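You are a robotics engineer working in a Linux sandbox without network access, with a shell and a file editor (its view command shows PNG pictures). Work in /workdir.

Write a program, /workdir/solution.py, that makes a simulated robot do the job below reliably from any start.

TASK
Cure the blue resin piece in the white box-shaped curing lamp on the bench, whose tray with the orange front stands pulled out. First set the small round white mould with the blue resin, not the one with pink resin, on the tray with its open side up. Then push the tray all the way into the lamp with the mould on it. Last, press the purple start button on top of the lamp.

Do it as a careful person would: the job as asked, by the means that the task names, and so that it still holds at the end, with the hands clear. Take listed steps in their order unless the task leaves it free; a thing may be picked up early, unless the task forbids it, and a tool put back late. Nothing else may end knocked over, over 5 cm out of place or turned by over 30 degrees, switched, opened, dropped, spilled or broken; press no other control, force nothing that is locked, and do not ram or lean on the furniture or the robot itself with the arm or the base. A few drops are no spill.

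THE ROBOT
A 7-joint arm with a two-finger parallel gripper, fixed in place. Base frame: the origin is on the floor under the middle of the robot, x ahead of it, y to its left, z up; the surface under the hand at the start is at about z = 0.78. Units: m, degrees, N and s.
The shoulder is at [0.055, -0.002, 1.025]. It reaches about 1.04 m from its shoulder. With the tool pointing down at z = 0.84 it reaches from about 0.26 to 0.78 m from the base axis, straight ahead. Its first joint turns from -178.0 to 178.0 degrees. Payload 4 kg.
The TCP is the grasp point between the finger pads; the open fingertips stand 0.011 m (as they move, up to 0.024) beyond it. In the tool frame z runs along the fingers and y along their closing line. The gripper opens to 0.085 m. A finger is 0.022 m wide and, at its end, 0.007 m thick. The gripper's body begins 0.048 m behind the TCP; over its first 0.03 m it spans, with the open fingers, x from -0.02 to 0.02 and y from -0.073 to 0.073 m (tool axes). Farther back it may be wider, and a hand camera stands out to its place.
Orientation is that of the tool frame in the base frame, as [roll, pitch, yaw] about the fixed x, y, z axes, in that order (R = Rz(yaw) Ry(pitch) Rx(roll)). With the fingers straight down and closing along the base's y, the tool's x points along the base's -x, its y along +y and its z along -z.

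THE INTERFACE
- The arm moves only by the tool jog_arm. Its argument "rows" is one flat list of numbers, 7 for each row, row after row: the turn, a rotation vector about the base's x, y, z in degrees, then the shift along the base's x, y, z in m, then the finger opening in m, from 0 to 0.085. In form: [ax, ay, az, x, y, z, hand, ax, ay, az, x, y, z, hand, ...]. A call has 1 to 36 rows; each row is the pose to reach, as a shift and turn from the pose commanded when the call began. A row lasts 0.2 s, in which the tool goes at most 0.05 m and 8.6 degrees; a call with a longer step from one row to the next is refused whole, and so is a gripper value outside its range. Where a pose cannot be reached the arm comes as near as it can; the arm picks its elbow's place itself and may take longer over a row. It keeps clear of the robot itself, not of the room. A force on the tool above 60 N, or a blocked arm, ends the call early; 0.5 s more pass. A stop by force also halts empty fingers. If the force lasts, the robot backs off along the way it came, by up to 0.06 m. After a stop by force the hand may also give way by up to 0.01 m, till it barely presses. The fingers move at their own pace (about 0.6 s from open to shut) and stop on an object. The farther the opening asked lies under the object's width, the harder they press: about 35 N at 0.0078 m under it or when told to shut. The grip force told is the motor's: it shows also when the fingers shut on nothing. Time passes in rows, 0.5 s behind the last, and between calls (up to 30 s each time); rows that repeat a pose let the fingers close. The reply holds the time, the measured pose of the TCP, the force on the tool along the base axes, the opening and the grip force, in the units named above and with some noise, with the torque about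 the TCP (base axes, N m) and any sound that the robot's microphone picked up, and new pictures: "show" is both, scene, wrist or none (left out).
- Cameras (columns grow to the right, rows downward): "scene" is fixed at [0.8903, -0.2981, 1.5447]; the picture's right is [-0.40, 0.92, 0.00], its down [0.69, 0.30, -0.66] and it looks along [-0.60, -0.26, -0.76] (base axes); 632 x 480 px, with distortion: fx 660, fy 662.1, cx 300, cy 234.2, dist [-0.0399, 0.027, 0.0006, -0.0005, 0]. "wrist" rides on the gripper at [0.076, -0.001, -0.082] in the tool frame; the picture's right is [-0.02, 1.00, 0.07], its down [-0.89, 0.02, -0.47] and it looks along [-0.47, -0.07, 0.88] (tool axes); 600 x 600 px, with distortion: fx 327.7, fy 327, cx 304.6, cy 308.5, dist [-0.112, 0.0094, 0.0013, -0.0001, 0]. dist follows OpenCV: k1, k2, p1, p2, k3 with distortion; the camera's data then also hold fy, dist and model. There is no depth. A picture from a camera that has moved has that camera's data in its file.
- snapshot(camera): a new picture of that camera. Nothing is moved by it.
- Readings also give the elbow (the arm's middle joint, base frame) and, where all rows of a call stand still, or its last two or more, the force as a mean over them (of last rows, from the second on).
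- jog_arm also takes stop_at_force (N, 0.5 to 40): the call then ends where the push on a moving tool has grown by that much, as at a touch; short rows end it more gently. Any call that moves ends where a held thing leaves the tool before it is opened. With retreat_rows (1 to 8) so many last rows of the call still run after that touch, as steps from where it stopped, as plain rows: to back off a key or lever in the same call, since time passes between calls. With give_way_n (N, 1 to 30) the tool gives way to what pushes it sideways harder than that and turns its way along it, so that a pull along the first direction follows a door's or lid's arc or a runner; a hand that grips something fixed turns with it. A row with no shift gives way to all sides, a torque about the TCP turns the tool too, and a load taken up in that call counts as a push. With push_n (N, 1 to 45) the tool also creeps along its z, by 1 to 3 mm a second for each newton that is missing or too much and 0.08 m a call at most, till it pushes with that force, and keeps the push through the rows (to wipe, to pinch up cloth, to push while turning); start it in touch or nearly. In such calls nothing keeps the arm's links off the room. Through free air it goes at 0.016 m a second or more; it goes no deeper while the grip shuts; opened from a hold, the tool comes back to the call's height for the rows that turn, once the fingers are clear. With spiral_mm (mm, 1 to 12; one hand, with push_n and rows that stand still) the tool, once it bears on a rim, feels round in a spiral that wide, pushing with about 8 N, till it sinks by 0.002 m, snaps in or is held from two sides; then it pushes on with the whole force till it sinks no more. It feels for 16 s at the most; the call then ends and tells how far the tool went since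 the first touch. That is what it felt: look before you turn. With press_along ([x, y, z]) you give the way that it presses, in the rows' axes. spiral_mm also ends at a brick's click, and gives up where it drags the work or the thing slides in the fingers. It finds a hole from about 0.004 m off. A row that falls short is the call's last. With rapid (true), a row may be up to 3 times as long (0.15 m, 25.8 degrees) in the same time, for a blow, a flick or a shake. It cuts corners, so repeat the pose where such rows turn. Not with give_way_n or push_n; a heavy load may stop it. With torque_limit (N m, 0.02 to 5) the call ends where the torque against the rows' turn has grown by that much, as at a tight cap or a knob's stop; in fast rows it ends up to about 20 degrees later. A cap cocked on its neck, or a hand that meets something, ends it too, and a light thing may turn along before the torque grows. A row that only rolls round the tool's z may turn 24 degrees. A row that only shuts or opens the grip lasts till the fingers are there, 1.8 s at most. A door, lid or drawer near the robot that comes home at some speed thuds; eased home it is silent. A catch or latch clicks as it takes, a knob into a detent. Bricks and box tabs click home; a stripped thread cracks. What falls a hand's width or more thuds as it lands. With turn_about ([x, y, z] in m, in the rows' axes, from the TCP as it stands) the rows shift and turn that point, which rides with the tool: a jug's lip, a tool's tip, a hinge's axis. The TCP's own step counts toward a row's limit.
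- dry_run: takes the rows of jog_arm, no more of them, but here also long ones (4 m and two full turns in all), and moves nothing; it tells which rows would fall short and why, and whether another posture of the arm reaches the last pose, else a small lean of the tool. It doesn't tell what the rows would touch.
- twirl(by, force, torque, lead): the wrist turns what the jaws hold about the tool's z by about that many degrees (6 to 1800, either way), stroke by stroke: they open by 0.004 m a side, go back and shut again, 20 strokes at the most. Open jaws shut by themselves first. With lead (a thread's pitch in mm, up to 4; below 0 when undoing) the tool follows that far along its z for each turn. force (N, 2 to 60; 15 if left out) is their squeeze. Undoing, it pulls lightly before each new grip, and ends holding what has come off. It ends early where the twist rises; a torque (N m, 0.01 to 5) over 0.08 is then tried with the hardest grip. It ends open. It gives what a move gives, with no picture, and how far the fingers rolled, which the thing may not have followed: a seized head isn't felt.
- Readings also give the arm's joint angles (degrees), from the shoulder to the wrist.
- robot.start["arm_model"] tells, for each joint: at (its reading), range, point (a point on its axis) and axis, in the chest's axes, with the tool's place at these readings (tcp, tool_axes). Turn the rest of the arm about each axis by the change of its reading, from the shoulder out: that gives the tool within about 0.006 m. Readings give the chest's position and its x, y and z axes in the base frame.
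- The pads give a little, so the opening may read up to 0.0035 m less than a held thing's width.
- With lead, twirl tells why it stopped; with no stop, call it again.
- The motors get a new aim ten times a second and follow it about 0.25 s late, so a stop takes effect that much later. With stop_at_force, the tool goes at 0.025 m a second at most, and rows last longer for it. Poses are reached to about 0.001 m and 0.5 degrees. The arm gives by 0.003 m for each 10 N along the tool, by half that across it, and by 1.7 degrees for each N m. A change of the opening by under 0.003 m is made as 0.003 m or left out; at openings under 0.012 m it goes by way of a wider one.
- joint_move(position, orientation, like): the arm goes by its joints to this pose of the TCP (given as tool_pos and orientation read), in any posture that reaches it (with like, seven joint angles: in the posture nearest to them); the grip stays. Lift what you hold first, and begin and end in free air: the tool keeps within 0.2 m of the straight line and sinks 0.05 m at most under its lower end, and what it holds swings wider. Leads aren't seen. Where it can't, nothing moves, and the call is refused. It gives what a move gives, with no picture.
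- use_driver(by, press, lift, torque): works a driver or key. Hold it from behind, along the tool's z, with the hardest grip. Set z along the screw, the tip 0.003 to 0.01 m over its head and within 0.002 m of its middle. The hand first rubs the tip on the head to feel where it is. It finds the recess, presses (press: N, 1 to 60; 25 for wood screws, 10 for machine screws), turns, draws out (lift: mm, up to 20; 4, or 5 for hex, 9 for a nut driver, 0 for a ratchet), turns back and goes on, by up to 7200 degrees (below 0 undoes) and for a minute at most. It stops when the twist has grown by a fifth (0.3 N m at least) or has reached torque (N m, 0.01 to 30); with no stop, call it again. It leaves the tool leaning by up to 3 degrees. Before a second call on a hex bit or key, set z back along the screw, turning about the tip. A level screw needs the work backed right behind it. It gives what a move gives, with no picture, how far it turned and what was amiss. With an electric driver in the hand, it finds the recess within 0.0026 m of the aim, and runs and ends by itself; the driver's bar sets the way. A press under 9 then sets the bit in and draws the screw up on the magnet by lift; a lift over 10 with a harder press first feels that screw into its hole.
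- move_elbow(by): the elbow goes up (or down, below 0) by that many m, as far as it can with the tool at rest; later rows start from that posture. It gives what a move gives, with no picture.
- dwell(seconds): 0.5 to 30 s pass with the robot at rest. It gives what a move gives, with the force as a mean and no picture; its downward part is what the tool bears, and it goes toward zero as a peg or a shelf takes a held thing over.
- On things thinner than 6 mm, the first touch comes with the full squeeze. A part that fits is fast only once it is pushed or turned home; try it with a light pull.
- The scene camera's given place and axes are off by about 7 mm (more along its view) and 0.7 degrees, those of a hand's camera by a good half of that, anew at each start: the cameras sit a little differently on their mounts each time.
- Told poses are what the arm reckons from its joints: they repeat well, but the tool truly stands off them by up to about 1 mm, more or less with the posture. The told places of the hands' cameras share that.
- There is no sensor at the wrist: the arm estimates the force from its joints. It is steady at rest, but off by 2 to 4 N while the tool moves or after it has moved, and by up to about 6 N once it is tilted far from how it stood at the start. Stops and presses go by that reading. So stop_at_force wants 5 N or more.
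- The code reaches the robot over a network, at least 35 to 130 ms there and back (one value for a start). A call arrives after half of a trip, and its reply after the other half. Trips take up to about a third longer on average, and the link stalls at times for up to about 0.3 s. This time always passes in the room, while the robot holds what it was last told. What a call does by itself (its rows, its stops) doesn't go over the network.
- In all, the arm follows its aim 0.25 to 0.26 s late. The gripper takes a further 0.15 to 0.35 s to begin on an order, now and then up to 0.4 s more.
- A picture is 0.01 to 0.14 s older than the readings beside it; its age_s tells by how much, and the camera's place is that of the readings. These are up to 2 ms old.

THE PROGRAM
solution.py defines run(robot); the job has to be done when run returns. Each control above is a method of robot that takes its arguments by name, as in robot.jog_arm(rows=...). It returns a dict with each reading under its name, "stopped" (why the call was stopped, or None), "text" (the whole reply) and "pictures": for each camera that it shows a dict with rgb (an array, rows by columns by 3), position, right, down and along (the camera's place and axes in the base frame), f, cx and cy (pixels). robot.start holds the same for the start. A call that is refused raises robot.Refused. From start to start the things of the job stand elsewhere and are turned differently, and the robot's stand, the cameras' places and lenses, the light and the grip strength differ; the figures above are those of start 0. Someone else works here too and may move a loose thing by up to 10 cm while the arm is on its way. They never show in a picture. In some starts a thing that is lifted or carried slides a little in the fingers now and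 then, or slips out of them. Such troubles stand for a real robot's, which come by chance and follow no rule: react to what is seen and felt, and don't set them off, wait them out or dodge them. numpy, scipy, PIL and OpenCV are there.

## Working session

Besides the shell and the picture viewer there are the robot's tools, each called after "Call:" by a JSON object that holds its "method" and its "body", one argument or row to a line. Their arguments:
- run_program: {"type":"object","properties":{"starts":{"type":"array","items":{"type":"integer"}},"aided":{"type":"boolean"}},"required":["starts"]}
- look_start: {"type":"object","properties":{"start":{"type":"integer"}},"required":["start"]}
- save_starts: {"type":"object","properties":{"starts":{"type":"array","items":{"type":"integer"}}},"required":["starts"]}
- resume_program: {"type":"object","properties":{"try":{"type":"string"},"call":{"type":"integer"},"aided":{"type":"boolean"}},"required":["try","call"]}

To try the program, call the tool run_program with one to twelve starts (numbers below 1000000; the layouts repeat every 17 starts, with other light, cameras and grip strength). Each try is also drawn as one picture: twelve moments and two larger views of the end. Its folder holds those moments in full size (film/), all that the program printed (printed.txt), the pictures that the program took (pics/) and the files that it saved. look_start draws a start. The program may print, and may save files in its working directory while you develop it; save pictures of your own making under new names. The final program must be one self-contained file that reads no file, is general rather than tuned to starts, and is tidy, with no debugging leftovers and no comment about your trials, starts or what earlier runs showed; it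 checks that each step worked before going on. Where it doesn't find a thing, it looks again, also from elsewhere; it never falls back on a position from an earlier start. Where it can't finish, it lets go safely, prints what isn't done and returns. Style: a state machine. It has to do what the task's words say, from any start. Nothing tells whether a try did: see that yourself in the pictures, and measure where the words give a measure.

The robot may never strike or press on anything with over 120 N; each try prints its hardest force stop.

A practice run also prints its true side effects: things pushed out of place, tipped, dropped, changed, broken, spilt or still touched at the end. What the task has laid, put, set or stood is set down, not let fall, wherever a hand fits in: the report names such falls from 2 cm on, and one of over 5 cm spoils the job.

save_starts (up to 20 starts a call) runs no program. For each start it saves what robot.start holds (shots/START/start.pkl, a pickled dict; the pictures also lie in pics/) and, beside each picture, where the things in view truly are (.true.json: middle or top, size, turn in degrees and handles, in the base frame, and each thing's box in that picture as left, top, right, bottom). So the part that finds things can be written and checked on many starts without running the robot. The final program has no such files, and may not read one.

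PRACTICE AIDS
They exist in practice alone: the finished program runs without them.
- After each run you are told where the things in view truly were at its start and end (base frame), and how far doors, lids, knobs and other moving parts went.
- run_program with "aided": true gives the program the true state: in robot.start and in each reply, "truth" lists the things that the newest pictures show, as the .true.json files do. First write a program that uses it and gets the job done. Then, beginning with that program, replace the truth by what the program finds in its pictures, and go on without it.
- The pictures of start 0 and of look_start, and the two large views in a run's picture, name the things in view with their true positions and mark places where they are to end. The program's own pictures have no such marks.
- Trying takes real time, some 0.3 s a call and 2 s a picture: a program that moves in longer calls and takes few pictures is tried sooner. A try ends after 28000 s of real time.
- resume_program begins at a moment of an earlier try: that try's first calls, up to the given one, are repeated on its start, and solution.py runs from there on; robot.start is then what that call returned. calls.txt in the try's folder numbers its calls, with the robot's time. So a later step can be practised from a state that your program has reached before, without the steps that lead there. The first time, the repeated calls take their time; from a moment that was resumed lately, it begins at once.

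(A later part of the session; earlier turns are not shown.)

Call:
{"method": "run_program", "body": {
  "starts": [100,101,102,103,104,105,106,107,108,109,110,111]
}}

```text
start 100: the program ran to its end; ended at 336 s after 191 calls; force stops 0; side effects: none; picture: runs/010_start100/film.png
truly, at the start (base frame, m): resin mould middle [0.224, -0.52, 0.795], turned 145.0 degrees; resin curing lamp tray top top [0.457, -0.637, 0.797], turned -141.0 degrees; resin curing lamp tray middle [0.443, -0.619, 0.803], slid to 0.125 (shut 0.0, open 0.125); resin curing lamp start button middle [0.465, -0.741, 0.875], slid to -0.0 (shut 0.0, open 0.003); paint bottle middle [0.466, -0.342, 0.836], turned -87.0 degrees; paint bottle middle [0.548, -0.341, 0.836], turned -72.0 degrees; bead dish middle [0.626, -0.267, 0.809], turned -51.0 degrees; lid middle [0.72, -0.184, 0.866], turned -141.0 degrees; pony bead jar middle [0.72, -0.184, 0.829], turned -141.0 degrees
truly, at the end (base frame, m): resin curing lamp tray middle [0.524, -0.718, 0.803], slid to 0.0 (shut 0.0, open 0.125); resin curing lamp start button middle [0.467, -0.742, 0.875], slid to -0.0 (shut 0.0, open 0.003); paint bottle middle [0.466, -0.342, 0.836], turned -87.0 degrees; paint bottle middle [0.548, -0.341, 0.836], turned -72.0 degrees; resin mould middle [0.161, -0.634, 0.795], turned -51.0 degrees; resin curing lamp middle [0.545, -0.744, 0.83], turned -141.0 degrees; paint shaker power switch middle [0.655, -0.504, 0.834], turned to -0.0 degrees (shut 0.0, open 48.0); paint shaker cup middle [0.715, -0.51, 0.864], turned to 0.0 degrees (shut 0.0, open 360.0); paint shaker middle [0.715, -0.51, 0.82], turned -141.0 degrees; leather patch middle [0.083, -0.713, 0.789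], turned -40.0 degrees; bead dish middle [0.626, -0.267, 0.809], turned -51.0 degrees; resin curing lamp plug middle [0.648, -0.871, 0.898], turned -141.0 degrees
truly, parts that move: resin curing lamp tray slides from 0 (shut) to 125 (open) mm: 125 at the start, -0 to 125 on the way, 0 at the end; resin curing lamp start button slides from 0 (shut) to 3 (open) mm: -0 at the start, -0 to 3 on the way, -0 at the end; paint shaker power switch turns from 0 (shut) to 48 (open) degrees: -0 at the start, -0 to -0 on the way, -0 at the end; paint shaker cup turns from 0 (shut) to 360 (open) degrees: 0 at the start, 0 to 0 on the way, 0 at the end; embossing roller bed slides from 0 (shut) to 175 (open) mm: 0 at the start, 0 to 0 on the way, 0 at the end; embossing roller crank turns from 0 (shut) to 450 (open) degrees: 0 at the start, 0 to 0 on the way, 0 at the end
Done: the mould is on the tray, the tray is in and the lamp was started.
find_lamp survey_lamp find_mould survey_mould reach_mould find_mould survey_mould reach_mould grip_mould carry_mould recover find_mould survey_mould reach_mould grip_mould carry_mould recover find_mould survey_mould reach_mould grip_mould carry_mould set_down check_mould push_tray check_tray press_start check_start wait_for_cure

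start 101: the program ran to its end; ended at 79 s after 48 calls; force stops 0; side effects: none; picture: runs/010_start101/film.png
truly, at the start (base frame, m): resin mould middle [0.279, -0.281, 0.793], turned -19.0 degrees; resin curing lamp tray top top [0.501, -0.521, 0.795], turned -133.0 degrees; resin curing lamp tray middle [0.485, -0.505, 0.8], slid to 0.1115 (shut 0.0, open 0.125); resin curing lamp start button middle [0.512, -0.613, 0.872], slid to -0.0 (shut 0.0, open 0.003); paint bottle middle [0.538, -0.242, 0.834], turned -43.0 degrees; lid middle [0.695, -0.028, 0.864], turned -133.0 degrees; bead dish middle [0.612, -0.123, 0.806], turned -43.0 degrees; paint bottle middle [0.465, -0.308, 0.834], turned -31.0 degrees; pony bead jar middle [0.695, -0.028, 0.826], turned -133.0 degrees
truly, at the end (base frame, m): resin mould middle [0.279, -0.281, 0.793], turned -19.0 degrees; resin curing lamp tray top top [0.501, -0.521, 0.795], turned -133.0 degrees; resin curing lamp tray middle [0.485, -0.505, 0.8], slid to 0.1115 (shut 0.0, open 0.125); resin curing lamp start button middle [0.512, -0.613, 0.872], slid to -0.0 (shut 0.0, open 0.003); paint bottle middle [0.465, -0.308, 0.834], turned -31.0 degrees; resin mould middle [0.164, -0.462, 0.793], turned -43.0 degrees; paint bottle middle [0.538, -0.242, 0.834], turned -43.0 degrees; stamping top drawer middle [0.247, -0.345, 0.646], slid to 0.0 (shut 0.0, open 0.39); leather patch middle [0.097, -0.55, 0.786], turned -32.0 degrees; bead dish middle [0.612, -0.123, 0.806], turned -43.0 degrees; paint shaker power switch middle [0.671, -0.354, 0.831], turned to -0.0 degrees (shut 0.0, open 48.0)
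truly, parts that move: resin curing lamp tray slides from 0 (shut) to 125 (open) mm: 111.5 at the start, 111.5 to 111.5 on the way, 111.5 at the end; resin curing lamp start button slides from 0 (shut) to 3 (open) mm: -0 at the start, -0 to -0 on the way, -0 at the end; paint shaker power switch turns from 0 (shut) to 48 (open) degrees: -0 at the start, -0 to -0 on the way, -0 at the end; stamping top drawer slides from 0 (shut) to 390 (open) mm: 0 at the start, 0 to 0 on the way, 0 at the end; paint shaker cup turns from 0 (shut) to 360 (open) degrees: 0 at the start, 0 to 0 on the way, 0 at the end; embossing roller bed slides from 0 (shut) to 175 (open) mm: 0 at the start, 0 to 0 on the way, 0 at the end; embossing roller crank turns from 0 (shut) to 450 (open) degrees: 0 at the start, 0 to 0 on the way, 0 at the end
Not done: setting the mould on the tray, pushing the tray in, starting the lamp; the arm was stopped (stopped in row 1: the held thing left the tool; the commanded pose is now the measured one).
find_lamp survey_lamp find_mould survey_mould reach_mould grip_mould

start 102: the program ran to its end; ended at 245 s after 123 calls; force stops 0; side effects: none; picture: runs/010_start102/film.png
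truly, at the start (base frame, m): resin mould middle [0.489, -0.449, 0.788], turned -62.0 degrees; resin curing lamp tray top top [0.566, -0.544, 0.79], turned -132.0 degrees; resin curing lamp tray middle [0.549, -0.528, 0.795], slid to 0.1216 (shut 0.0, open 0.125); resin curing lamp start button middle [0.587, -0.643, 0.867], slid to -0.0 (shut 0.0, open 0.003); leather patch middle [0.152, -0.577, 0.781], turned -31.0 degrees; resin mould middle [0.216, -0.487, 0.788], turned -42.0 degrees; leather patch middle [0.071, -0.638, 0.781], turned -49.0 degrees
truly, at the end (base frame, m): resin curing lamp tray middle [0.642, -0.611, 0.795], slid to 0.0 (shut 0.0, open 0.125); resin curing lamp start button middle [0.589, -0.644, 0.867], slid to -0.0 (shut 0.0, open 0.003); paint bottle middle [0.522, -0.311, 0.829], turned -77.0 degrees; paint bottle middle [0.575, -0.278, 0.829], turned -85.0 degrees; resin curing lamp middle [0.666, -0.633, 0.822], turned -132.0 degrees; paint shaker power switch middle [0.738, -0.379, 0.826], turned to -0.0 degrees (shut 0.0, open 48.0); resin mould middle [0.216, -0.487, 0.788], turned -42.0 degrees; paint shaker cup middle [0.798, -0.375, 0.856], turned to 0.0 degrees (shut 0.0, open 360.0); paint shaker middle [0.798, -0.375, 0.812], turned -132.0 degrees; embossing roller bed middle [0.244, -0.726, 0.818], slid to 0.0 (shut 0.0, open 0.175); embossing roller middle [0.315, -0.789, 0.842], turned -132.0 degrees; embossing roller crank middle [0.298, -0.809, 0.858], turned to 0.0 degrees (shut 0.0, open 450.0); leather patch middle [0.152, -0.577, 0.781], turned -31.0 degrees; resin curing lamp plug middle [0.789, -0.742, 0.89], turned -132.0 degrees; resin curing lamp cord middle [0.765, -0.721, 0.81]; bead dish middle [0.671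, -0.149, 0.801], turned -42.0 degrees
truly, parts that move: resin curing lamp tray slides from 0 (shut) to 125 (open) mm: 121.6 at the start, -0 to 121.6 on the way, 0 at the end; resin curing lamp start button slides from 0 (shut) to 3 (open) mm: -0 at the start, -0 to 3 on the way, -0 at the end; stamping top drawer slides from 0 (shut) to 390 (open) mm: 0 at the start, 0 to 0 on the way, 0 at the end; embossing roller bed slides from 0 (shut) to 175 (open) mm: 0 at the start, 0 to 0 on the way, 0 at the end; embossing roller crank turns from 0 (shut) to 450 (open) degrees: 0 at the start, 0 to 0 on the way, 0 at the end; paint shaker power switch turns from 0 (shut) to 48 (open) degrees: -0 at the start, -0 to -0 on the way, -0 at the end; paint shaker cup turns from 0 (shut) to 360 (open) degrees: 0 at the start, 0 to 0 on the way, 0 at the end
Done: the mould is on the tray, the tray is in and the lamp was started.
find_lamp survey_lamp find_mould survey_mould reach_mould find_mould survey_mould reach_mould grip_mould carry_mould set_down check_mould push_tray check_tray press_start check_start wait_for_cure

start 103: the program ran to its end; ended at 233 s after 105 calls; force stops 0; side effects: none; picture: runs/010_start103/film.png
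truly, at the start (base frame, m): resin mould middle [0.292, -0.307, 0.78], turned 174.0 degrees; resin curing lamp tray top top [0.471, -0.593, 0.782], turned -136.0 degrees; resin curing lamp tray middle [0.455, -0.576, 0.788], slid to 0.125 (shut 0.0, open 0.125); resin curing lamp start button middle [0.487, -0.696, 0.859], slid to -0.0 (shut 0.0, open 0.003); resin mould middle [0.172, -0.56, 0.78], turned -46.0 degrees; leather patch middle [0.102, -0.645, 0.774], turned -35.0 degrees
truly, at the end (base frame, m): resin curing lamp tray middle [0.543, -0.666, 0.788], slid to 0.0 (shut 0.0, open 0.125); resin curing lamp start button middle [0.488, -0.696, 0.859], slid to -0.0 (shut 0.0, open 0.003); paint bottle middle [0.507, -0.349, 0.821], turned -95.0 degrees; resin mould middle [0.172, -0.56, 0.78], turned -46.0 degrees; paint bottle middle [0.47, -0.269, 0.821], turned -75.0 degrees; resin curing lamp middle [0.566, -0.69, 0.815], turned -136.0 degrees; paint shaker power switch middle [0.656, -0.443, 0.819], turned to -0.0 degrees (shut 0.0, open 48.0); paint shaker cup middle [0.716, -0.443, 0.849], turned to 0.0 degrees (shut 0.0, open 360.0); leather patch middle [0.102, -0.645, 0.774], turned -35.0 degrees; paint shaker middle [0.716, -0.443, 0.805], turned -136.0 degrees; embossing roller bed middle [0.184, -0.8, 0.81], slid to 0.0 (shut 0.0, open 0.175); bead dish middle [0.605, -0.209, 0.792], turned -46.0 degrees; embossing roller middle [0.25, -0.868, 0.835], turned -136.0 degrees; embossing roller crank middle [0.231, -0.887, 0.85], turned to 0.0 degrees (shut 0.0, open 450.0); resin curing lamp plug middle [0.682, -0.809, 0.882], turned -136.0 degrees; resin curing lamp cord middle [0.659, -0.785, 0.803]
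truly, parts that move: resin curing lamp tray slides from 0 (shut) to 125 (open) mm: 125 at the start, -0 to 125 on the way, 0 at the end; resin curing lamp start button slides from 0 (shut) to 3 (open) mm: -0 at the start, -0 to 3 on the way, -0 at the end; paint shaker power switch turns from 0 (shut) to 48 (open) degrees: -0 at the start, -0 to -0 on the way, -0 at the end; stamping top drawer slides from 0 (shut) to 390 (open) mm: 0 at the start, 0 to 0 on the way, 0 at the end; embossing roller bed slides from 0 (shut) to 175 (open) mm: 0 at the start, 0 to 0 on the way, 0 at the end; embossing roller crank turns from 0 (shut) to 450 (open) degrees: 0 at the start, 0 to 0 on the way, 0 at the end; paint shaker cup turns from 0 (shut) to 360 (open) degrees: 0 at the start, 0 to 0 on the way, 0 at the end
Done: the mould is on the tray, the tray is in and the lamp was started.

start 104: the program ran to its end; ended at 226 s after 102 calls; force stops 0; side effects: none; picture: runs/010_start104/film.png
truly, at the start (base frame, m): resin mould middle [0.333, -0.374, 0.787], turned 131.0 degrees; resin curing lamp tray top top [0.454, -0.555, 0.789], turned -134.0 degrees; resin curing lamp tray middle [0.438, -0.539, 0.795], slid to 0.125 (shut 0.0, open 0.125); resin curing lamp start button middle [0.474, -0.657, 0.866], slid to -0.0 (shut 0.0, open 0.003); paint bottle middle [0.446, -0.353, 0.828], turned -18.0 degrees; resin mould middle [0.212, -0.584, 0.787], turned -44.0 degrees; leather patch middle [0.144, -0.672, 0.781], turned -33.0 degrees; paint bottle middle [0.512, -0.253, 0.828], turned -57.0 degrees
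truly, at the end (base frame, m): resin curing lamp tray middle [0.529, -0.627, 0.795], slid to 0.0 (shut 0.0, open 0.125); resin curing lamp start button middle [0.475, -0.659, 0.866], slid to -0.0 (shut 0.0, open 0.003); paint bottle middle [0.446, -0.353, 0.828], turned -18.0 degrees; resin mould middle [0.212, -0.584, 0.787], turned -44.0 degrees; paint bottle middle [0.512, -0.253, 0.828], turned -57.0 degrees; resin curing lamp middle [0.553, -0.65, 0.822], turned -134.0 degrees; paint shaker power switch middle [0.636, -0.4, 0.826], turned to -0.0 degrees (shut 0.0, open 48.0); leather patch middle [0.144, -0.672, 0.781], turned -33.0 degrees; paint shaker cup middle [0.696, -0.399, 0.856], turned to 0.0 degrees (shut 0.0, open 360.0); paint shaker middle [0.696, -0.399, 0.812], turned -134.0 degrees; stamping top drawer middle [0.211, -0.386, 0.641], slid to 0.0 (shut 0.0, open 0.39); bead dish middle [0.579, -0.167, 0.799], turned -44.0 degrees; embossing roller bed middle [0.23, -0.825, 0.817], slid to 0.0 (shut 0.0, open 0.175); resin curing lamp plug middle [0.671, -0.765, 0.89], turned -134.0 degrees; resin curing lamp cord middle [0.648, -0.743, 0.81]
truly, parts that move: resin curing lamp tray slides from 0 (shut) to 125 (open) mm: 125 at the start, -0 to 125 on the way, 0 at the end; resin curing lamp start button slides from 0 (shut) to 3 (open) mm: -0 at the start, -0 to 3 on the way, -0 at the end; paint shaker power switch turns from 0 (shut) to 48 (open) degrees: -0 at the start, -0 to -0 on the way, -0 at the end; stamping top drawer slides from 0 (shut) to 390 (open) mm: 0 at the start, 0 to 0 on the way, 0 at the end; embossing roller bed slides from 0 (shut) to 175 (open) mm: 0 at the start, 0 to 0 on the way, 0 at the end; embossing roller crank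 turns from 0 (shut) to 450 (open) degrees: 0 at the start, 0 to 0 on the way, 0 at the end; paint shaker cup turns from 0 (shut) to 360 (open) degrees: 0 at the start, 0 to 0 on the way, 0 at the end
Done: the mould is on the tray, the tray is in and the lamp was started.

start 105: the program ran to its end; ended at 228 s after 100 calls; force stops 0; side effects: none; picture: runs/010_start105/film.png
truly, at the start (base frame, m): resin mould middle [0.441, -0.398, 0.791], turned 51.0 degrees; resin curing lamp tray top top [0.487, -0.584, 0.793], turned -135.0 degrees; resin curing lamp tray middle [0.471, -0.568, 0.798], slid to 0.1165 (shut 0.0, open 0.125); resin curing lamp start button middle [0.499, -0.681, 0.87], slid to -0.0 (shut 0.0, open 0.003); paint bottle middle [0.504, -0.206, 0.832], turned -31.0 degrees; paint bottle middle [0.424, -0.327, 0.832], turned -91.0 degrees; bead dish middle [0.611, -0.193, 0.802], turned -45.0 degrees; lid middle [0.696, -0.101, 0.862], turned -135.0 degrees; pony bead jar middle [0.696, -0.101, 0.824], turned -135.0 degrees; paint shaker power switch middle [0.664, -0.426, 0.829], turned to -0.0 degrees (shut 0.0, open 48.0)
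truly, at the end (base frame, m): resin curing lamp tray middle [0.554, -0.651, 0.798], slid to 0.0 (shut 0.0, open 0.125); resin curing lamp start button middle [0.5, -0.681, 0.87], slid to -0.0 (shut 0.0, open 0.003); paint bottle middle [0.424, -0.327, 0.832], turned -91.0 degrees; resin mould middle [0.236, -0.602, 0.791], turned -45.0 degrees; resin curing lamp middle [0.578, -0.674, 0.825], turned -135.0 degrees; paint shaker power switch middle [0.664, -0.426, 0.829], turned to -0.0 degrees (shut 0.0, open 48.0); paint bottle middle [0.504, -0.206, 0.832], turned -31.0 degrees; leather patch middle [0.167, -0.688, 0.784], turned -34.0 degrees; paint shaker cup middle [0.725, -0.426, 0.859], turned to 0.0 degrees (shut 0.0, open 360.0); paint shaker middle [0.725, -0.426, 0.815], turned -135.0 degrees; embossing roller bed middle [0.25, -0.843, 0.821], slid to 0.0 (shut 0.0, open 0.175); bead dish middle [0.611, -0.193, 0.802], turned -45.0 degrees; resin curing lamp plug middle [0.695, -0.792, 0.893], turned -135.0 degrees
truly, parts that move: resin curing lamp tray slides from 0 (shut) to 125 (open) mm: 116.5 at the start, -0 to 116.5 on the way, 0 at the end; resin curing lamp start button slides from 0 (shut) to 3 (open) mm: -0 at the start, -0 to 3 on the way, -0 at the end; paint shaker power switch turns from 0 (shut) to 48 (open) degrees: -0 at the start, -0 to -0 on the way, -0 at the end; paint shaker cup turns from 0 (shut) to 360 (open) degrees: 0 at the start, 0 to 0 on the way, 0 at the end; embossing roller bed slides from 0 (shut) to 175 (open) mm: 0 at the start, 0 to 0 on the way, 0 at the end; embossing roller crank turns from 0 (shut) to 450 (open) degrees: 0 at the start, 0 to 0 on the way, 0 at the end
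Done: the mould is on the tray, the tray is in and the lamp was started.

start 106: the program ran to its end; ended at 245 s after 108 calls; force stops 0; side effects: none; picture: runs/010_start106/film.png
truly, at the start (base frame, m): resin mould middle [0.241, -0.192, 0.797], turned -94.0 degrees; resin curing lamp tray top top [0.468, -0.529, 0.799], turned -134.0 degrees; resin curing lamp tray middle [0.452, -0.513, 0.804], slid to 0.125 (shut 0.0, open 0.125); resin curing lamp start button middle [0.487, -0.631, 0.876], slid to -0.0 (shut 0.0, open 0.003); resin mould middle [0.118, -0.452, 0.797], turned -44.0 degrees; leather patch middle [0.049, -0.539, 0.79], turned -33.0 degrees
truly, at the end (base frame, m): resin curing lamp tray middle [0.543, -0.602, 0.804], slid to 0.0 (shut 0.0, open 0.125); resin curing lamp start button middle [0.489, -0.633, 0.876], slid to -0.0 (shut 0.0, open 0.003); paint bottle middle [0.447, -0.327, 0.838], turned -43.0 degrees; paint bottle middle [0.468, -0.201, 0.838], turned -3.0 degrees; resin curing lamp middle [0.566, -0.625, 0.831], turned -134.0 degrees; resin mould middle [0.118, -0.452, 0.797], turned -44.0 degrees; paint shaker power switch middle [0.65, -0.375, 0.835], turned to -0.0 degrees (shut 0.0, open 48.0); paint shaker cup middle [0.711, -0.374, 0.865], turned to 0.0 degrees (shut 0.0, open 360.0); embossing roller bed middle [0.134, -0.692, 0.827], slid to 0.0 (shut 0.0, open 0.175); paint shaker middle [0.711, -0.374, 0.821], turned -134.0 degrees; embossing roller middle [0.202, -0.758, 0.851], turned -134.0 degrees; embossing roller crank middle [0.184, -0.778, 0.867], turned to 0.0 degrees (shut 0.0, open 450.0); bead dish middle [0.595, -0.142, 0.81], turned -44.0 degrees; resin curing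 lamp plug middle [0.684, -0.74, 0.899], turned -134.0 degrees
truly, parts that move: resin curing lamp tray slides from 0 (shut) to 125 (open) mm: 125 at the start, -0 to 125 on the way, 0 at the end; resin curing lamp start button slides from 0 (shut) to 3 (open) mm: -0 at the start, -0 to 3 on the way, -0 at the end; paint shaker power switch turns from 0 (shut) to 48 (open) degrees: -0 at the start, -0 to -0 on the way, -0 at the end; embossing roller bed slides from 0 (shut) to 175 (open) mm: 0 at the start, 0 to 0 on the way, 0 at the end; embossing roller crank turns from 0 (shut) to 450 (open) degrees: 0 at the start, 0 to 0 on the way, 0 at the end; paint shaker cup turns from 0 (shut) to 360 (open) degrees: 0 at the start, 0 to 0 on the way, 0 at the end
Done: the mould is on the tray, the tray is in and the lamp was started.

start 107: the program ran to its end; ended at 237 s after 102 calls; force stops 0; side effects: none; picture: runs/010_start107/film.png
truly, at the start (base frame, m): resin mould middle [0.372, -0.174, 0.796], turned -106.0 degrees; resin curing lamp tray top top [0.52, -0.554, 0.798], turned -130.0 degrees; resin curing lamp tray middle [0.502, -0.539, 0.803], slid to 0.1208 (shut 0.0, open 0.125); resin curing lamp start button middle [0.544, -0.651, 0.875], slid to -0.0 (shut 0.0, open 0.003); paint bottle middle [0.472, -0.259, 0.837], turned -47.0 degrees; paint bottle middle [0.529, -0.237, 0.837], turned -40.0 degrees; lid middle [0.686, -0.055, 0.867], turned -130.0 degrees; bead dish middle [0.61, -0.155, 0.808], turned -40.0 degrees; pony bead jar middle [0.686, -0.055, 0.83], turned -130.0 degrees
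truly, at the end (base frame, m): resin mould middle [0.612, -0.631, 0.806], turned -78.0 degrees; resin curing lamp tray middle [0.595, -0.616, 0.803], slid to 0.0 (shut 0.0, open 0.125); resin curing lamp start button middle [0.544, -0.652, 0.875], slid to -0.0 (shut 0.0, open 0.003); resin mould middle [0.336, -0.471, 0.796], turned -40.0 degrees; paint bottle middle [0.472, -0.259, 0.837], turned -47.0 degrees; leather patch middle [0.248, -0.541, 0.79], turned -65.0 degrees; embossing roller bed middle [0.37, -0.696, 0.826], slid to 0.0 (shut 0.0, open 0.175); paint bottle middle [0.529, -0.237, 0.837], turned -40.0 degrees; resin curing lamp middle [0.621, -0.637, 0.831], turned -130.0 degrees; paint shaker power switch middle [0.685, -0.382, 0.835], turned to -0.0 degrees (shut 0.0, open 48.0); leather patch middle [0.196, -0.628, 0.79], turned -47.0 degrees; embossing roller crank middle [0.395, -0.791, 0.866], turned to 0.0 degrees (shut 0.0, open 450.0); embossing roller middle [0.418, -0.777, 0.851], turned -149.0 degrees; paint shaker cup middle [0.745, -0.377, 0.865], turned to 0.0 degrees (shut 0.0, open 360.0); stamping top drawer middle [0.261, -0.402, 0.65], slid to 0.0 (shut 0.0, open 0.39); paint shaker middle [0.745, -0.377, 0.821], turned -130.0 degrees
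truly, parts that move: resin curing lamp tray slides from 0 (shut) to 125 (open) mm: 120.8 at the start, -0 to 120.8 on the way, 0 at the end; resin curing lamp start button slides from 0 (shut) to 3 (open) mm: -0 at the start, -0 to 3 on the way, -0 at the end; embossing roller bed slides from 0 (shut) to 175 (open) mm: 0 at the start, 0 to 0 on the way, 0 at the end; paint shaker power switch turns from 0 (shut) to 48 (open) degrees: -0 at the start, -0 to -0 on the way, -0 at the end; paint shaker cup turns from 0 (shut) to 360 (open) degrees: 0 at the start, 0 to 0 on the way, 0 at the end; stamping top drawer slides from 0 (shut) to 390 (open) mm: 0 at the start, 0 to 0 on the way, 0 at the end; embossing roller crank turns from 0 (shut) to 450 (open) degrees: 0 at the start, 0 to 0 on the way, 0 at the end; stamping second drawer slides from 0 (shut) to 390 (open) mm: 0 at the start, 0 to 0 on the way, 0 at the end
Done: the mould is on the tray, the tray is in and the lamp was started.

start 108: the program ran to its end; ended at 229 s after 105 calls; force stops 0; side effects: none; picture: runs/010_start108/film.png
truly, at the start (base frame, m): resin mould middle [0.027, -0.348, 0.79], turned 173.0 degrees; resin curing lamp tray top top [0.461, -0.568, 0.792], turned -139.0 degrees; resin curing lamp tray middle [0.446, -0.551, 0.797], slid to 0.1152 (shut 0.0, open 0.125); resin curing lamp start button middle [0.464, -0.665, 0.869], slid to -0.0 (shut 0.0, open 0.003); paint bottle middle [0.519, -0.254, 0.831], turned -49.0 degrees; paint bottle middle [0.397, -0.32, 0.831], turned -49.0 degrees; bead dish middle [0.613, -0.186, 0.804], turned -49.0 degrees; lid middle [0.704, -0.101, 0.861], turned -139.0 degrees; pony bead jar middle [0.704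, -0.101, 0.823], turned -139.0 degrees; paint shaker power switch middle [0.648, -0.423, 0.829], turned to -0.0 degrees (shut 0.0, open 48.0); brush water pot middle [0.766, -0.219, 0.824], turned -49.0 degrees; paint shaker cup middle [0.709, -0.427, 0.859], turned to 0.0 degrees (shut 0.0, open 360.0)
truly, at the end (base frame, m): resin curing lamp tray middle [0.521, -0.639, 0.797], slid to 0.0 (shut 0.0, open 0.125); resin curing lamp start button middle [0.465, -0.665, 0.869], slid to -0.0 (shut 0.0, open 0.003); paint bottle middle [0.397, -0.32, 0.831], turned -49.0 degrees; resin curing lamp middle [0.543, -0.664, 0.824], turned -139.0 degrees; paint bottle middle [0.519, -0.254, 0.831], turned -49.0 degrees; resin mould middle [0.135, -0.482, 0.79], turned -49.0 degrees; paint shaker power switch middle [0.648, -0.423, 0.829], turned to -0.0 degrees (shut 0.0, open 48.0); paint shaker cup middle [0.709, -0.427, 0.859], turned to 0.0 degrees (shut 0.0, open 360.0); paint shaker middle [0.709, -0.427, 0.814], turned -139.0 degrees; embossing roller bed middle [0.194, -0.759, 0.82], slid to 0.0 (shut 0.0, open 0.175); leather patch middle [0.059, -0.563, 0.784], turned -38.0 degrees; bead dish middle [0.613, -0.186, 0.804], turned -49.0 degrees; resin curing lamp plug middle [0.652, -0.79, 0.892], turned -139.0 degrees; resin curing lamp cord middle [0.63, -0.765, 0.812]
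truly, parts that move: resin curing lamp tray slides from 0 (shut) to 125 (open) mm: 115.2 at the start, -0 to 115.2 on the way, 0 at the end; resin curing lamp start button slides from 0 (shut) to 3 (open) mm: -0 at the start, -0 to 2.8 on the way, -0 at the end; paint shaker power switch turns from 0 (shut) to 48 (open) degrees: -0 at the start, -0 to -0 on the way, -0 at the end; paint shaker cup turns from 0 (shut) to 360 (open) degrees: 0 at the start, 0 to 0 on the way, 0 at the end; embossing roller bed slides from 0 (shut) to 175 (open) mm: 0 at the start, 0 to 0 on the way, 0 at the end; embossing roller crank turns from 0 (shut) to 450 (open) degrees: 0 at the start, 0 to 0 on the way, 0 at the end; stamping top drawer slides from 0 (shut) to 390 (open) mm: 0 at the start, 0 to 0 on the way, 0 at the end; stamping second drawer slides from 0 (shut) to 390 (open) mm: 0 at the start, 0 to 0 on the way, 0 at the end
Done: the mould is on the tray, the tray is in and the lamp was started.

start 109: the program ran to its end; ended at 233 s after 106 calls; force stops 0; side effects: none; picture: runs/010_start109/film.png
truly, at the start (base frame, m): resin mould middle [0.121, -0.49, 0.79], turned -131.0 degrees; resin curing lamp tray top top [0.513, -0.604, 0.792], turned -137.0 degrees; resin curing lamp tray middle [0.497, -0.587, 0.797], slid to 0.1183 (shut 0.0, open 0.125); resin curing lamp start button middle [0.523, -0.702, 0.869], slid to -0.0 (shut 0.0, open 0.003); paint bottle middle [0.458, -0.31, 0.831], turned -4.0 degrees; resin mould middle [0.281, -0.552, 0.79], turned -47.0 degrees; paint bottle middle [0.561, -0.289, 0.831], turned -47.0 degrees; leather patch middle [0.209, -0.636, 0.783], turned -36.0 degrees
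truly, at the end (base frame, m): resin curing lamp tray middle [0.58, -0.675, 0.797], slid to 0.0 (shut 0.0, open 0.125); resin curing lamp start button middle [0.524, -0.704, 0.869], slid to -0.0 (shut 0.0, open 0.003); resin mould middle [0.281, -0.552, 0.79], turned -47.0 degrees; paint bottle middle [0.458, -0.31, 0.831], turned -4.0 degrees; resin curing lamp middle [0.602, -0.699, 0.824], turned -137.0 degrees; paint bottle middle [0.561, -0.289, 0.831], turned -47.0 degrees; paint shaker power switch middle [0.697, -0.453, 0.828], turned to -0.0 degrees (shut 0.0, open 48.0); embossing roller bed middle [0.308, -0.764, 0.82], slid to 0.0 (shut 0.0, open 0.175); leather patch middle [0.209, -0.636, 0.783], turned -36.0 degrees; paint shaker cup middle [0.757, -0.455, 0.858], turned to 0.0 degrees (shut 0.0, open 360.0); paint shaker middle [0.757, -0.455, 0.814], turned -137.0 degrees; embossing roller crank middle [0.297, -0.862, 0.86], turned to 0.0 degrees (shut 0.0, open 450.0); embossing roller middle [0.323, -0.858, 0.844], turned -171.0 degrees; leather patch middle [0.122, -0.69, 0.783], turned -54.0 degrees; resin curing lamp plug middle [0.715, -0.819, 0.892], turned -137.0 degrees; resin curing lamp cord middle [0.693, -0.796, 0.812]
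truly, parts that move: resin curing lamp tray slides from 0 (shut) to 125 (open) mm: 118.3 at the start, -0 to 118.3 on the way, 0 at the end; resin curing lamp start button slides from 0 (shut) to 3 (open) mm: -0 at the start, -0 to 3 on the way, -0 at the end; embossing roller bed slides from 0 (shut) to 175 (open) mm: 0 at the start, 0 to 0 on the way, 0 at the end; paint shaker power switch turns from 0 (shut) to 48 (open) degrees: -0 at the start, -0 to -0 on the way, -0 at the end; embossing roller crank turns from 0 (shut) to 450 (open) degrees: 0 at the start, 0 to 0 on the way, 0 at the end; paint shaker cup turns from 0 (shut) to 360 (open) degrees: 0 at the start, 0 to 0 on the way, 0 at the end; resin drawer slides from 0 (shut) to 390 (open) mm: 0 at the start, 0 to 0 on the way, 0 at the end
Done: the mould is on the tray, the tray is in and the lamp was started.

start 110: the program ran to its end; ended at 227 s after 105 calls; force stops 0; side effects: none; picture: runs/010_start110/film.png
truly, at the start (base frame, m): resin mould middle [0.194, -0.385, 0.787], turned -93.0 degrees; resin curing lamp tray top top [0.575, -0.489, 0.789], turned -130.0 degrees; resin curing lamp tray middle [0.557, -0.475, 0.794], slid to 0.125 (shut 0.0, open 0.125); resin curing lamp start button middle [0.601, -0.59, 0.866], slid to -0.0 (shut 0.0, open 0.003); paint bottle middle [0.506, -0.285, 0.828], turned -36.0 degrees; paint bottle middle [0.59, -0.176, 0.828], turned -40.0 degrees; bead dish middle [0.672, -0.094, 0.799], turned -40.0 degrees
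truly, at the end (base frame, m): resin curing lamp tray middle [0.654, -0.555, 0.794], slid to 0.0 (shut 0.0, open 0.125); resin curing lamp start button middle [0.602, -0.59, 0.866], slid to -0.0 (shut 0.0, open 0.003); paint bottle middle [0.506, -0.285, 0.828], turned -36.0 degrees; resin mould middle [0.336, -0.537, 0.787], turned -40.0 degrees; resin curing lamp middle [0.679, -0.576, 0.821], turned -130.0 degrees; paint shaker power switch middle [0.744, -0.322, 0.825], turned to -0.0 degrees (shut 0.0, open 48.0); paint bottle middle [0.59, -0.176, 0.828], turned -40.0 degrees; leather patch middle [0.279, -0.612, 0.78], turned -28.0 degrees; paint shaker cup middle [0.805, -0.317, 0.855], turned to 0.0 degrees (shut 0.0, open 360.0); paint shaker middle [0.805, -0.317, 0.811], turned -130.0 degrees; embossing roller bed middle [0.371, -0.775, 0.817], slid to 0.0 (shut 0.0, open 0.175); resin curing lamp plug middle [0.806, -0.684, 0.889], turned -130.0 degrees; resin curing lamp cord middle [0.781, -0.662, 0.809]; embossing roller middle [0.444, -0.836, 0.841], turned -130.0 degrees; leather patch middle [0.195, -0.693, 0.78], turned -47.0 degrees
truly, parts that move: resin curing lamp tray slides from 0 (shut) to 125 (open) mm: 125 at the start, -0 to 125 on the way, 0 at the end; resin curing lamp start button slides from 0 (shut) to 3 (open) mm: -0 at the start, -0 to 3 on the way, -0 at the end; paint shaker power switch turns from 0 (shut) to 48 (open) degrees: -0 at the start, -0 to -0 on the way, -0 at the end; embossing roller bed slides from 0 (shut) to 175 (open) mm: 0 at the start, 0 to 0 on the way, 0 at the end; embossing roller crank turns from 0 (shut) to 450 (open) degrees: 0 at the start, 0 to 0 on the way, 0 at the end; paint shaker cup turns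 from 0 (shut) to 360 (open) degrees: 0 at the start, 0 to 0 on the way, 0 at the end; resin drawer slides from 0 (shut) to 390 (open) mm: 0 at the start, 0 to 0 on the way, 0 at the end
Done: the mould is on the tray, the tray is in and the lamp was started.

start 111: the program ran to its end; ended at 261 s after 132 calls; force stops 0; side effects: none; picture: runs/010_start111/film.png
truly, at the start (base frame, m): resin mould middle [0.159, -0.31, 0.781], turned 9.0 degrees; resin curing lamp tray top top [0.48, -0.619, 0.783], turned -139.0 degrees; resin curing lamp tray middle [0.464, -0.602, 0.788], slid to 0.125 (shut 0.0, open 0.125); resin curing lamp start button middle [0.49, -0.723, 0.86], slid to -0.0 (shut 0.0, open 0.003); paint bottle middle [0.543, -0.311, 0.822], turned -49.0 degrees; paint bottle middle [0.523, -0.408, 0.822], turned -70.0 degrees; bead dish middle [0.636, -0.243, 0.793], turned -49.0 degrees; lid middle [0.726, -0.157, 0.852], turned -139.0 degrees
truly, at the end (base frame, m): resin curing lamp tray middle [0.548, -0.697, 0.788], slid to 0.0 (shut 0.0, open 0.125); resin curing lamp start button middle [0.492, -0.724, 0.86], slid to -0.0 (shut 0.0, open 0.003); paint bottle middle [0.523, -0.408, 0.822], turned -70.0 degrees; resin curing lamp middle [0.57, -0.722, 0.815], turned -139.0 degrees; paint bottle middle [0.543, -0.311, 0.822], turned -49.0 degrees; paint shaker power switch middle [0.673, -0.48, 0.819], turned to -0.0 degrees (shut 0.0, open 48.0); paint shaker cup middle [0.733, -0.484, 0.85], turned to 0.0 degrees (shut 0.0, open 360.0); resin mould middle [0.123, -0.5, 0.781], turned -49.0 degrees; embossing roller bed middle [0.122, -0.694, 0.811], slid to 0.0 (shut 0.0, open 0.175); paint shaker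 middle [0.733, -0.484, 0.805], turned -139.0 degrees; embossing roller middle [0.165, -0.779, 0.835], turned -153.0 degrees; embossing roller crank middle [0.141, -0.791, 0.851], turned to 0.0 degrees (shut 0.0, open 450.0); resin curing lamp plug middle [0.678, -0.846, 0.883], turned -139.0 degrees; resin curing lamp cord middle [0.657, -0.822, 0.803]; bead dish middle [0.636, -0.243, 0.793], turned -49.0 degrees; leather patch middle [0.048, -0.582, 0.775], turned -38.0 degrees
truly, parts that move: resin curing lamp tray slides from 0 (shut) to 125 (open) mm: 125 at the start, -0 to 125 on the way, 0 at the end; resin curing lamp start button slides from 0 (shut) to 3 (open) mm: -0 at the start, -0 to 3 on the way, -0 at the end; embossing roller bed slides from 0 (shut) to 175 (open) mm: 0 at the start, 0 to 0 on the way, 0 at the end; paint shaker power switch turns from 0 (shut) to 48 (open) degrees: -0 at the start, -0 to -0 on the way, -0 at the end; embossing roller crank turns from 0 (shut) to 450 (open) degrees: 0 at the start, 0 to 0 on the way, 0 at the end; paint shaker cup turns from 0 (shut) to 360 (open) degrees: 0 at the start, 0 to 0 on the way, 0 at the end; stamping top drawer slides from 0 (shut) to 390 (open) mm: 0 at the start, 0 to 0 on the way, 0 at the end; stamping second drawer slides from 0 (shut) to 390 (open) mm: 0 at the start, 0 to 0 on the way, 0 at the end
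Done: the mould is on the tray, the tray is in and the lamp was started.
find_lamp survey_lamp find_mould survey_mould reach_mould find_mould survey_mould reach_mould grip_mould carry_mould set_down check_mould push_tray check_tray press_start check_start wait_for_cure
```

```bash
cd /workdir && sed -n '/STATE reach_mould/,$p' runs/010_start101/out.txt | cut -c1-230; echo ======; sed -n '/STATE grip_mould/,/STATE push_tray/p' runs/010_start100/out.txt | grep -v '   joint' | cut -c1-200
```

```text
STATE reach_mould
   joint 67.3 [0.2583, -0.2604, 0.985] F [0.5, 1.3, 2.3] w 0.085 0.0 [-64, 1, -9, 118, -2, 52, 12]   
   dry every row is in reach
   jog_a 69.7 [0.2751, -0.2764, 0.8362] F [0.6, 1.4, 0.6] w 0.0753 0.1 [-59, 21, -6, 130, 2, 20, 8]   
   still RESIN 0.0011 6.2253
  carry height 0.1
STATE grip_mould
   jog_a 72.4 [0.2778, -0.2788, 0.8119] F [0.7, 0.0, 1.0] w 0.0753 0.1 [-58, 26, -5, 131, 3, 15, 7]   
   jog_a 75.2 [0.2784, -0.2793, 0.8035] F [0.3, 1.6, 7.0] w 0.0663 3.1 [-58, 27, -5, 131, 3, 13, 7] stopped in row 11: the force on the tool changed by as much as was ask  
   jog_a 76.0 [0.2778, -0.2796, 0.809] F [0.4, 1.7, 1.0] w 0.0753 0.0 [-58, 26, -5, 131, 3, 14, 8] stopped in row 1: the held thing left the tool; the commanded pose is   
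   jog_a 77.9 [0.2582, -0.2611, 0.9748] F [0.1, -0.6, 1.5] w 0.0753 0.0 [-62, 2, -7, 120, -2, 50, 13]   
   jog_a 79.1 [0.2583, -0.2612, 0.9748] F [0.1, -0.4, 1.1] w 0.085 0.2 [-62, 2, -7, 120, -2, 50, 13]   
======
STATE grip_mould
   jog_a 93.7 [0.1757, -0.5548, 0.8135] F [-0.2, 1.1, 0.0] w 0.0752 0.0 [-78, 40, 0, 98, 0, 26, 0]   
   jog_a 96.3 [0.1758, -0.5553, 0.8044] F [0.2, 1.3, 1.0] w 0.0752 0.2 [-78, 41, 0, 98, 0, 25, 0] stopped in row 10: the force on the tool changed by as much as was ask  
   jog_a 97.0 [0.1757, -0.5549, 0.8123] F [0.8, 0.4, -1.5] w 0.0752 0.1 [-78, 40, 0, 98, 0, 26, 0]   
   still RESIN 0.0008 7.5203
   jog_a 100.1 [0.1757, -0.555, 0.8128] F [1.0, 0.3, -1.5] w 0.0508 23.8 [-78, 40, 0, 98, 0, 26, 0]   
STATE carry_mould
   jog_a 100.8 [0.1757, -0.5553, 0.8167] F [1.3, 0.6, -1.8] w 0.0508 23.9 [-78, 40, 0, 98, 0, 26, 0]   
   jog_a 102.4 [0.1718, -0.5367, 0.887] F [1.0, 0.5, -1.3] w 0.0508 24.2 [-78, 32, 0, 98, 0, 35, 0]   
   jog_a 104.2 [0.2608, -0.5674, 0.8861] F [-0.6, 0.2, 0.3] w 0.046 0.0 [-71, 38, -1, 86, 1, 41, 0] stopped in row 7: the held thing left the tool; the commanded pose is   
STATE recover
   jog_a 105.5 [0.2609, -0.5673, 0.8864] F [-0.7, 0.6, 0.3] w 0.0748 0.1 [-72, 38, -1, 86, 1, 40, 0]   
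   jog_a 106.9 [0.2515, -0.5423, 0.9775] F [0.7, -0.2, -0.7] w 0.0748 0.0 [-71, 28, -1, 84, 0, 52, 1]   
   jog_a 108.1 [0.2515, -0.5424, 0.9776] F [0.6, 0.0, -0.5] w 0.0848 0.0 [-71, 28, -1, 84, 0, 52, 1]   
STATE find_mould
STATE survey_mould
  mould [0.2345, -0.5617, 0.7886] grasp (-79, 16)
STATE reach_mould
   dry every row is in reach
   jog_a 131.9 [0.2321, -0.5507, 0.8371] F [0.3, 0.3, -0.5] w 0.0748 0.0 [-70, 39, 2, 94, 0, 31, -7]   
   still RESIN 0.0008 7.9817
  carry height 0.1
STATE grip_mould
   jog_a 134.6 [0.2339, -0.5581, 0.8141] F [0.9, 1.4, 0.3] w 0.0748 0.0 [-70, 42, 3, 94, 0, 28, -7]   
   jog_a 137.3 [0.2338, -0.5577, 0.8045] F [1.0, 0.6, 2.2] w 0.0748 0.1 [-70, 43, 3, 94, 0, 27, -7] stopped in row 10: the force on the tool changed by as much as was ask  
   jog_a 138.0 [0.2334, -0.557, 0.8125] F [1.6, 0.9, -1.4] w 0.0748 0.0 [-70, 42, 3, 94, 0, 28, -7]   
   still RESIN 0.0009 7.5932
   jog_a 141.1 [0.2335, -0.5571, 0.813] F [1.5, 0.9, 0.7] w 0.0508 24.4 [-70, 42, 3, 94, 0, 28, -7]   
STATE carry_mould
   jog_a 141.8 [0.2335, -0.557, 0.817] F [0.3, 1.1, -2.1] w 0.0508 24.2 [-70, 42, 3, 94, 0, 29, -7]   
   jog_a 143.4 [0.23, -0.5388, 0.8877] F [0.4, 0.3, -1.2] w 0.0508 25.0 [-69, 33, 3, 94, 0, 37, -7]   
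   jog_a 145.1 [0.3142, -0.5738, 0.8874] F [0.8, -0.5, 1.0] w 0.046 0.1 [-66, 40, 0, 80, 1, 43, -3] stopped in row 7: the held thing left the tool; the commanded pose is   
STATE recover
   jog_a 146.0 [0.3138, -0.574, 0.8878] F [0.7, -0.5, 0.9] w 0.0748 0.1 [-66, 40, 0, 80, 1, 43, -3]   
   jog_a 147.4 [0.3041, -0.5491, 0.9788] F [1.9, -0.1, -0.8] w 0.0748 0.1 [-66, 32, 0, 78, 0, 54, -2]   
   jog_a 148.6 [0.3038, -0.5493, 0.979] F [1.9, -0.1, -0.7] w 0.0848 0.1 [-66, 32, 0, 78, 0, 54, -2]   
STATE find_mould
STATE survey_mould
  mould [0.2779, -0.5719, 0.7885] grasp (-79, 16)
STATE reach_mould
   dry every row is in reach
   jog_a 171.9 [0.273, -0.5622, 0.8375] F [0.1, 1.3, 0.1] w 0.0748 0.0 [-69, 41, 2, 90, -5, 33, 9]   
   still RESIN 0.0007 7.896
  carry height 0.1
STATE grip_mould
   jog_a 174.7 [0.2762, -0.5677, 0.8137] F [1.8, 0.8, -0.1] w 0.0748 0.0 [-69, 44, 2, 89, -5, 31, 9]   
   jog_a 177.3 [0.2759, -0.568, 0.8042] F [1.7, 0.1, 1.5] w 0.0752 0.3 [-69, 45, 2, 89, -5, 30, 10] stopped in row 10: the force on the tool changed by as much as was ask  
   jog_a 178.0 [0.2757, -0.5676, 0.812] F [1.1, 0.5, -0.8] w 0.0748 0.0 [-69, 44, 2, 89, -5, 31, 9]   
   still RESIN 0.0008 6.8896
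   jog_a 181.1 [0.2757, -0.5679, 0.8126] F [1.0, 0.3, 2.1] w 0.0516 25.1 [-69, 44, 2, 89, -5, 31, 9]   
STATE carry_mould
   jog_a 181.8 [0.2756, -0.5678, 0.8167] F [0.2, 0.1, -0.5] w 0.0516 24.7 [-69, 44, 2, 89, -5, 31, 9]   
   jog_a 183.4 [0.268, -0.5508, 0.8871] F [0.2, 0.7, -1.6] w 0.0516 24.5 [-69, 36, 2, 89, -5, 39, 9]   
   jog_a 186.6 [0.4544, -0.6335, 0.8863] F [0.8, -0.5, -0.6] w 0.0516 25.0 [-59, 57, 1, 45, -3, 61, 10]   
   still BUTTON 0.0004 6.6341
STATE set_down
   jog_a 189.7 [0.4547, -0.6335, 0.8467] F [1.4, -0.7, 1.5] w 0.0516 24.7 [-59, 59, 1, 49, -4, 56, 10]   
   jog_a 194.4 [0.4545, -0.6335, 0.8227] F [-0.8, 1.3, 0.3] w 0.0516 24.3 [-59, 61, 1, 50, -4, 53, 10] stopped in row 20: the force on the tool changed by as much as was ask  
   jog_a 196.1 [0.4544, -0.6335, 0.8227] F [-0.6, 0.8, -0.3] w 0.0752 0.1 [-59, 61, 1, 50, -4, 53, 10]   
STATE check_mould
   jog_a 197.9 [0.4255, -0.599, 0.9776] F [0.6, 0.5, -1.5] w 0.0752 0.0 [-59, 46, 1, 51, -4, 67, 10]   
   jog_a 199.1 [0.426, -0.599, 0.9781] F [0.4, 0.3, -1.2] w 0.0852 0.1 [-60, 46, 1, 51, -4, 67, 10]   
  lamp [0.4111, -0.5808, 0.7883, -50.641, 0.1251] button [0.465, -0.7411, 0.8755] mount [-0.002, 0.0023, -0.0031, -0.0063, 0.0003, -0.0061]
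  mould [0.4573, -0.6365, 0.7995] grasp (-65, 16)
STATE push_tray
```

```bash
cd /workdir && for d in runs/010_*; do echo "$d: $(grep -E 'still|display' $d/out.txt | sed 's/still//; s/display/d/; s/BUTTON/B/; s/RESIN/R/' | tr -s ' ' | tr '\n' ';')"; done
```

```text
runs/010_start100:  R None None; R 0.0006 7.9925; R 0.0008 7.5203; R 0.0008 7.9817; R 0.0009 7.5932; R 0.0007 7.896; R 0.0008 6.8896; B 0.0004 6.6341; R 0.0001 8.0825; B 0.0009 6.8391; d 0.3037; d 0.6503; d 0.1966; d 0.2983; d 0.9996;
runs/010_start101:  R 0.0011 6.2253;
runs/010_start102:  R None None; R 0.0003 5.0301; R 0.0004 5.2247; B 0.0008 6.2762; R 0.0006 6.648; B 0.0004 7.4486; d 0.2767; d 0.6648; d 0.1803; d 0.3219; d 0.9995;
runs/010_start103:  R 0.0008 6.508; R 0.0007 5.6273; B 0.0014 4.1094; R 0.0004 8.5294; B 0.0008 7.2132; d 0.3835; d 0.639; d 0.2543; d 0.3792; d 0.9997;
runs/010_start104:  R 0.0013 5.1752; R 0.0015 5.544; B 0.0016 3.5566; R 0.0017 7.3599; B 0.0012 6.075; d 0.2594; d 0.693; d 0.2023; d 0.2301; d 0.9988;
runs/010_start105:  R 0.0011 5.2313; R 0.0008 5.097; B 0.0014 6.3185; R 0.0004 7.754; B 0.0009 6.6757; d 0.1757; d 0.853; d 0.3997; d 0.9989;
runs/010_start106:  R 0.0019 7.6316; R 0.0015 5.2046; B 0.0011 3.2713; R 0.0012 7.5447; B 0.0009 6.2973; d 0.3398; d 0.6991; d 0.2207; d 0.2818; d 0.9996;
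runs/010_start107:  R 0.0005 7.3344; R 0.0007 6.9144; B 0.0008 3.8851; R 0.0006 8.1381; B 0.0004 8.1243; d 0.1946; d 0.6611; d 0.4327; d 0.9977;
runs/010_start108:  R 0.0004 7.5786; R 0.0003 6.1958; B 0.0006 4.7013; R 0.0008 7.8436; B 0.0006 8.2486; d 0.3283; d 0.7714; d 0.1746; d 0.3297; d 0.9982;
runs/010_start109:  R 0.0012 7.9157; R 0.0015 7.3736; B 0.0009 4.4374; R 0.001 8.2253; B 0.0008 6.5821; d 0.2705; d 0.8454; d 0.1955; d 0.3483; d 0.9986;
runs/010_start110:  R 0.0006 7.0617; R 0.0007 5.6861; B 0.0009 6.5777; R 0.0011 6.8994; B 0.0005 6.3882; d 0.3014; d 0.6638; d 0.1971; d 0.3031; d 0.9977;
runs/010_start111:  R None None; R 0.0012 7.4098; R 0.0013 5.6327; B 0.002 4.9142; R 0.0011 7.7735; B 0.0008 6.6647; d 0.3989; d 0.7332; d 0.27; d 0.3335; d 0.9995;
```

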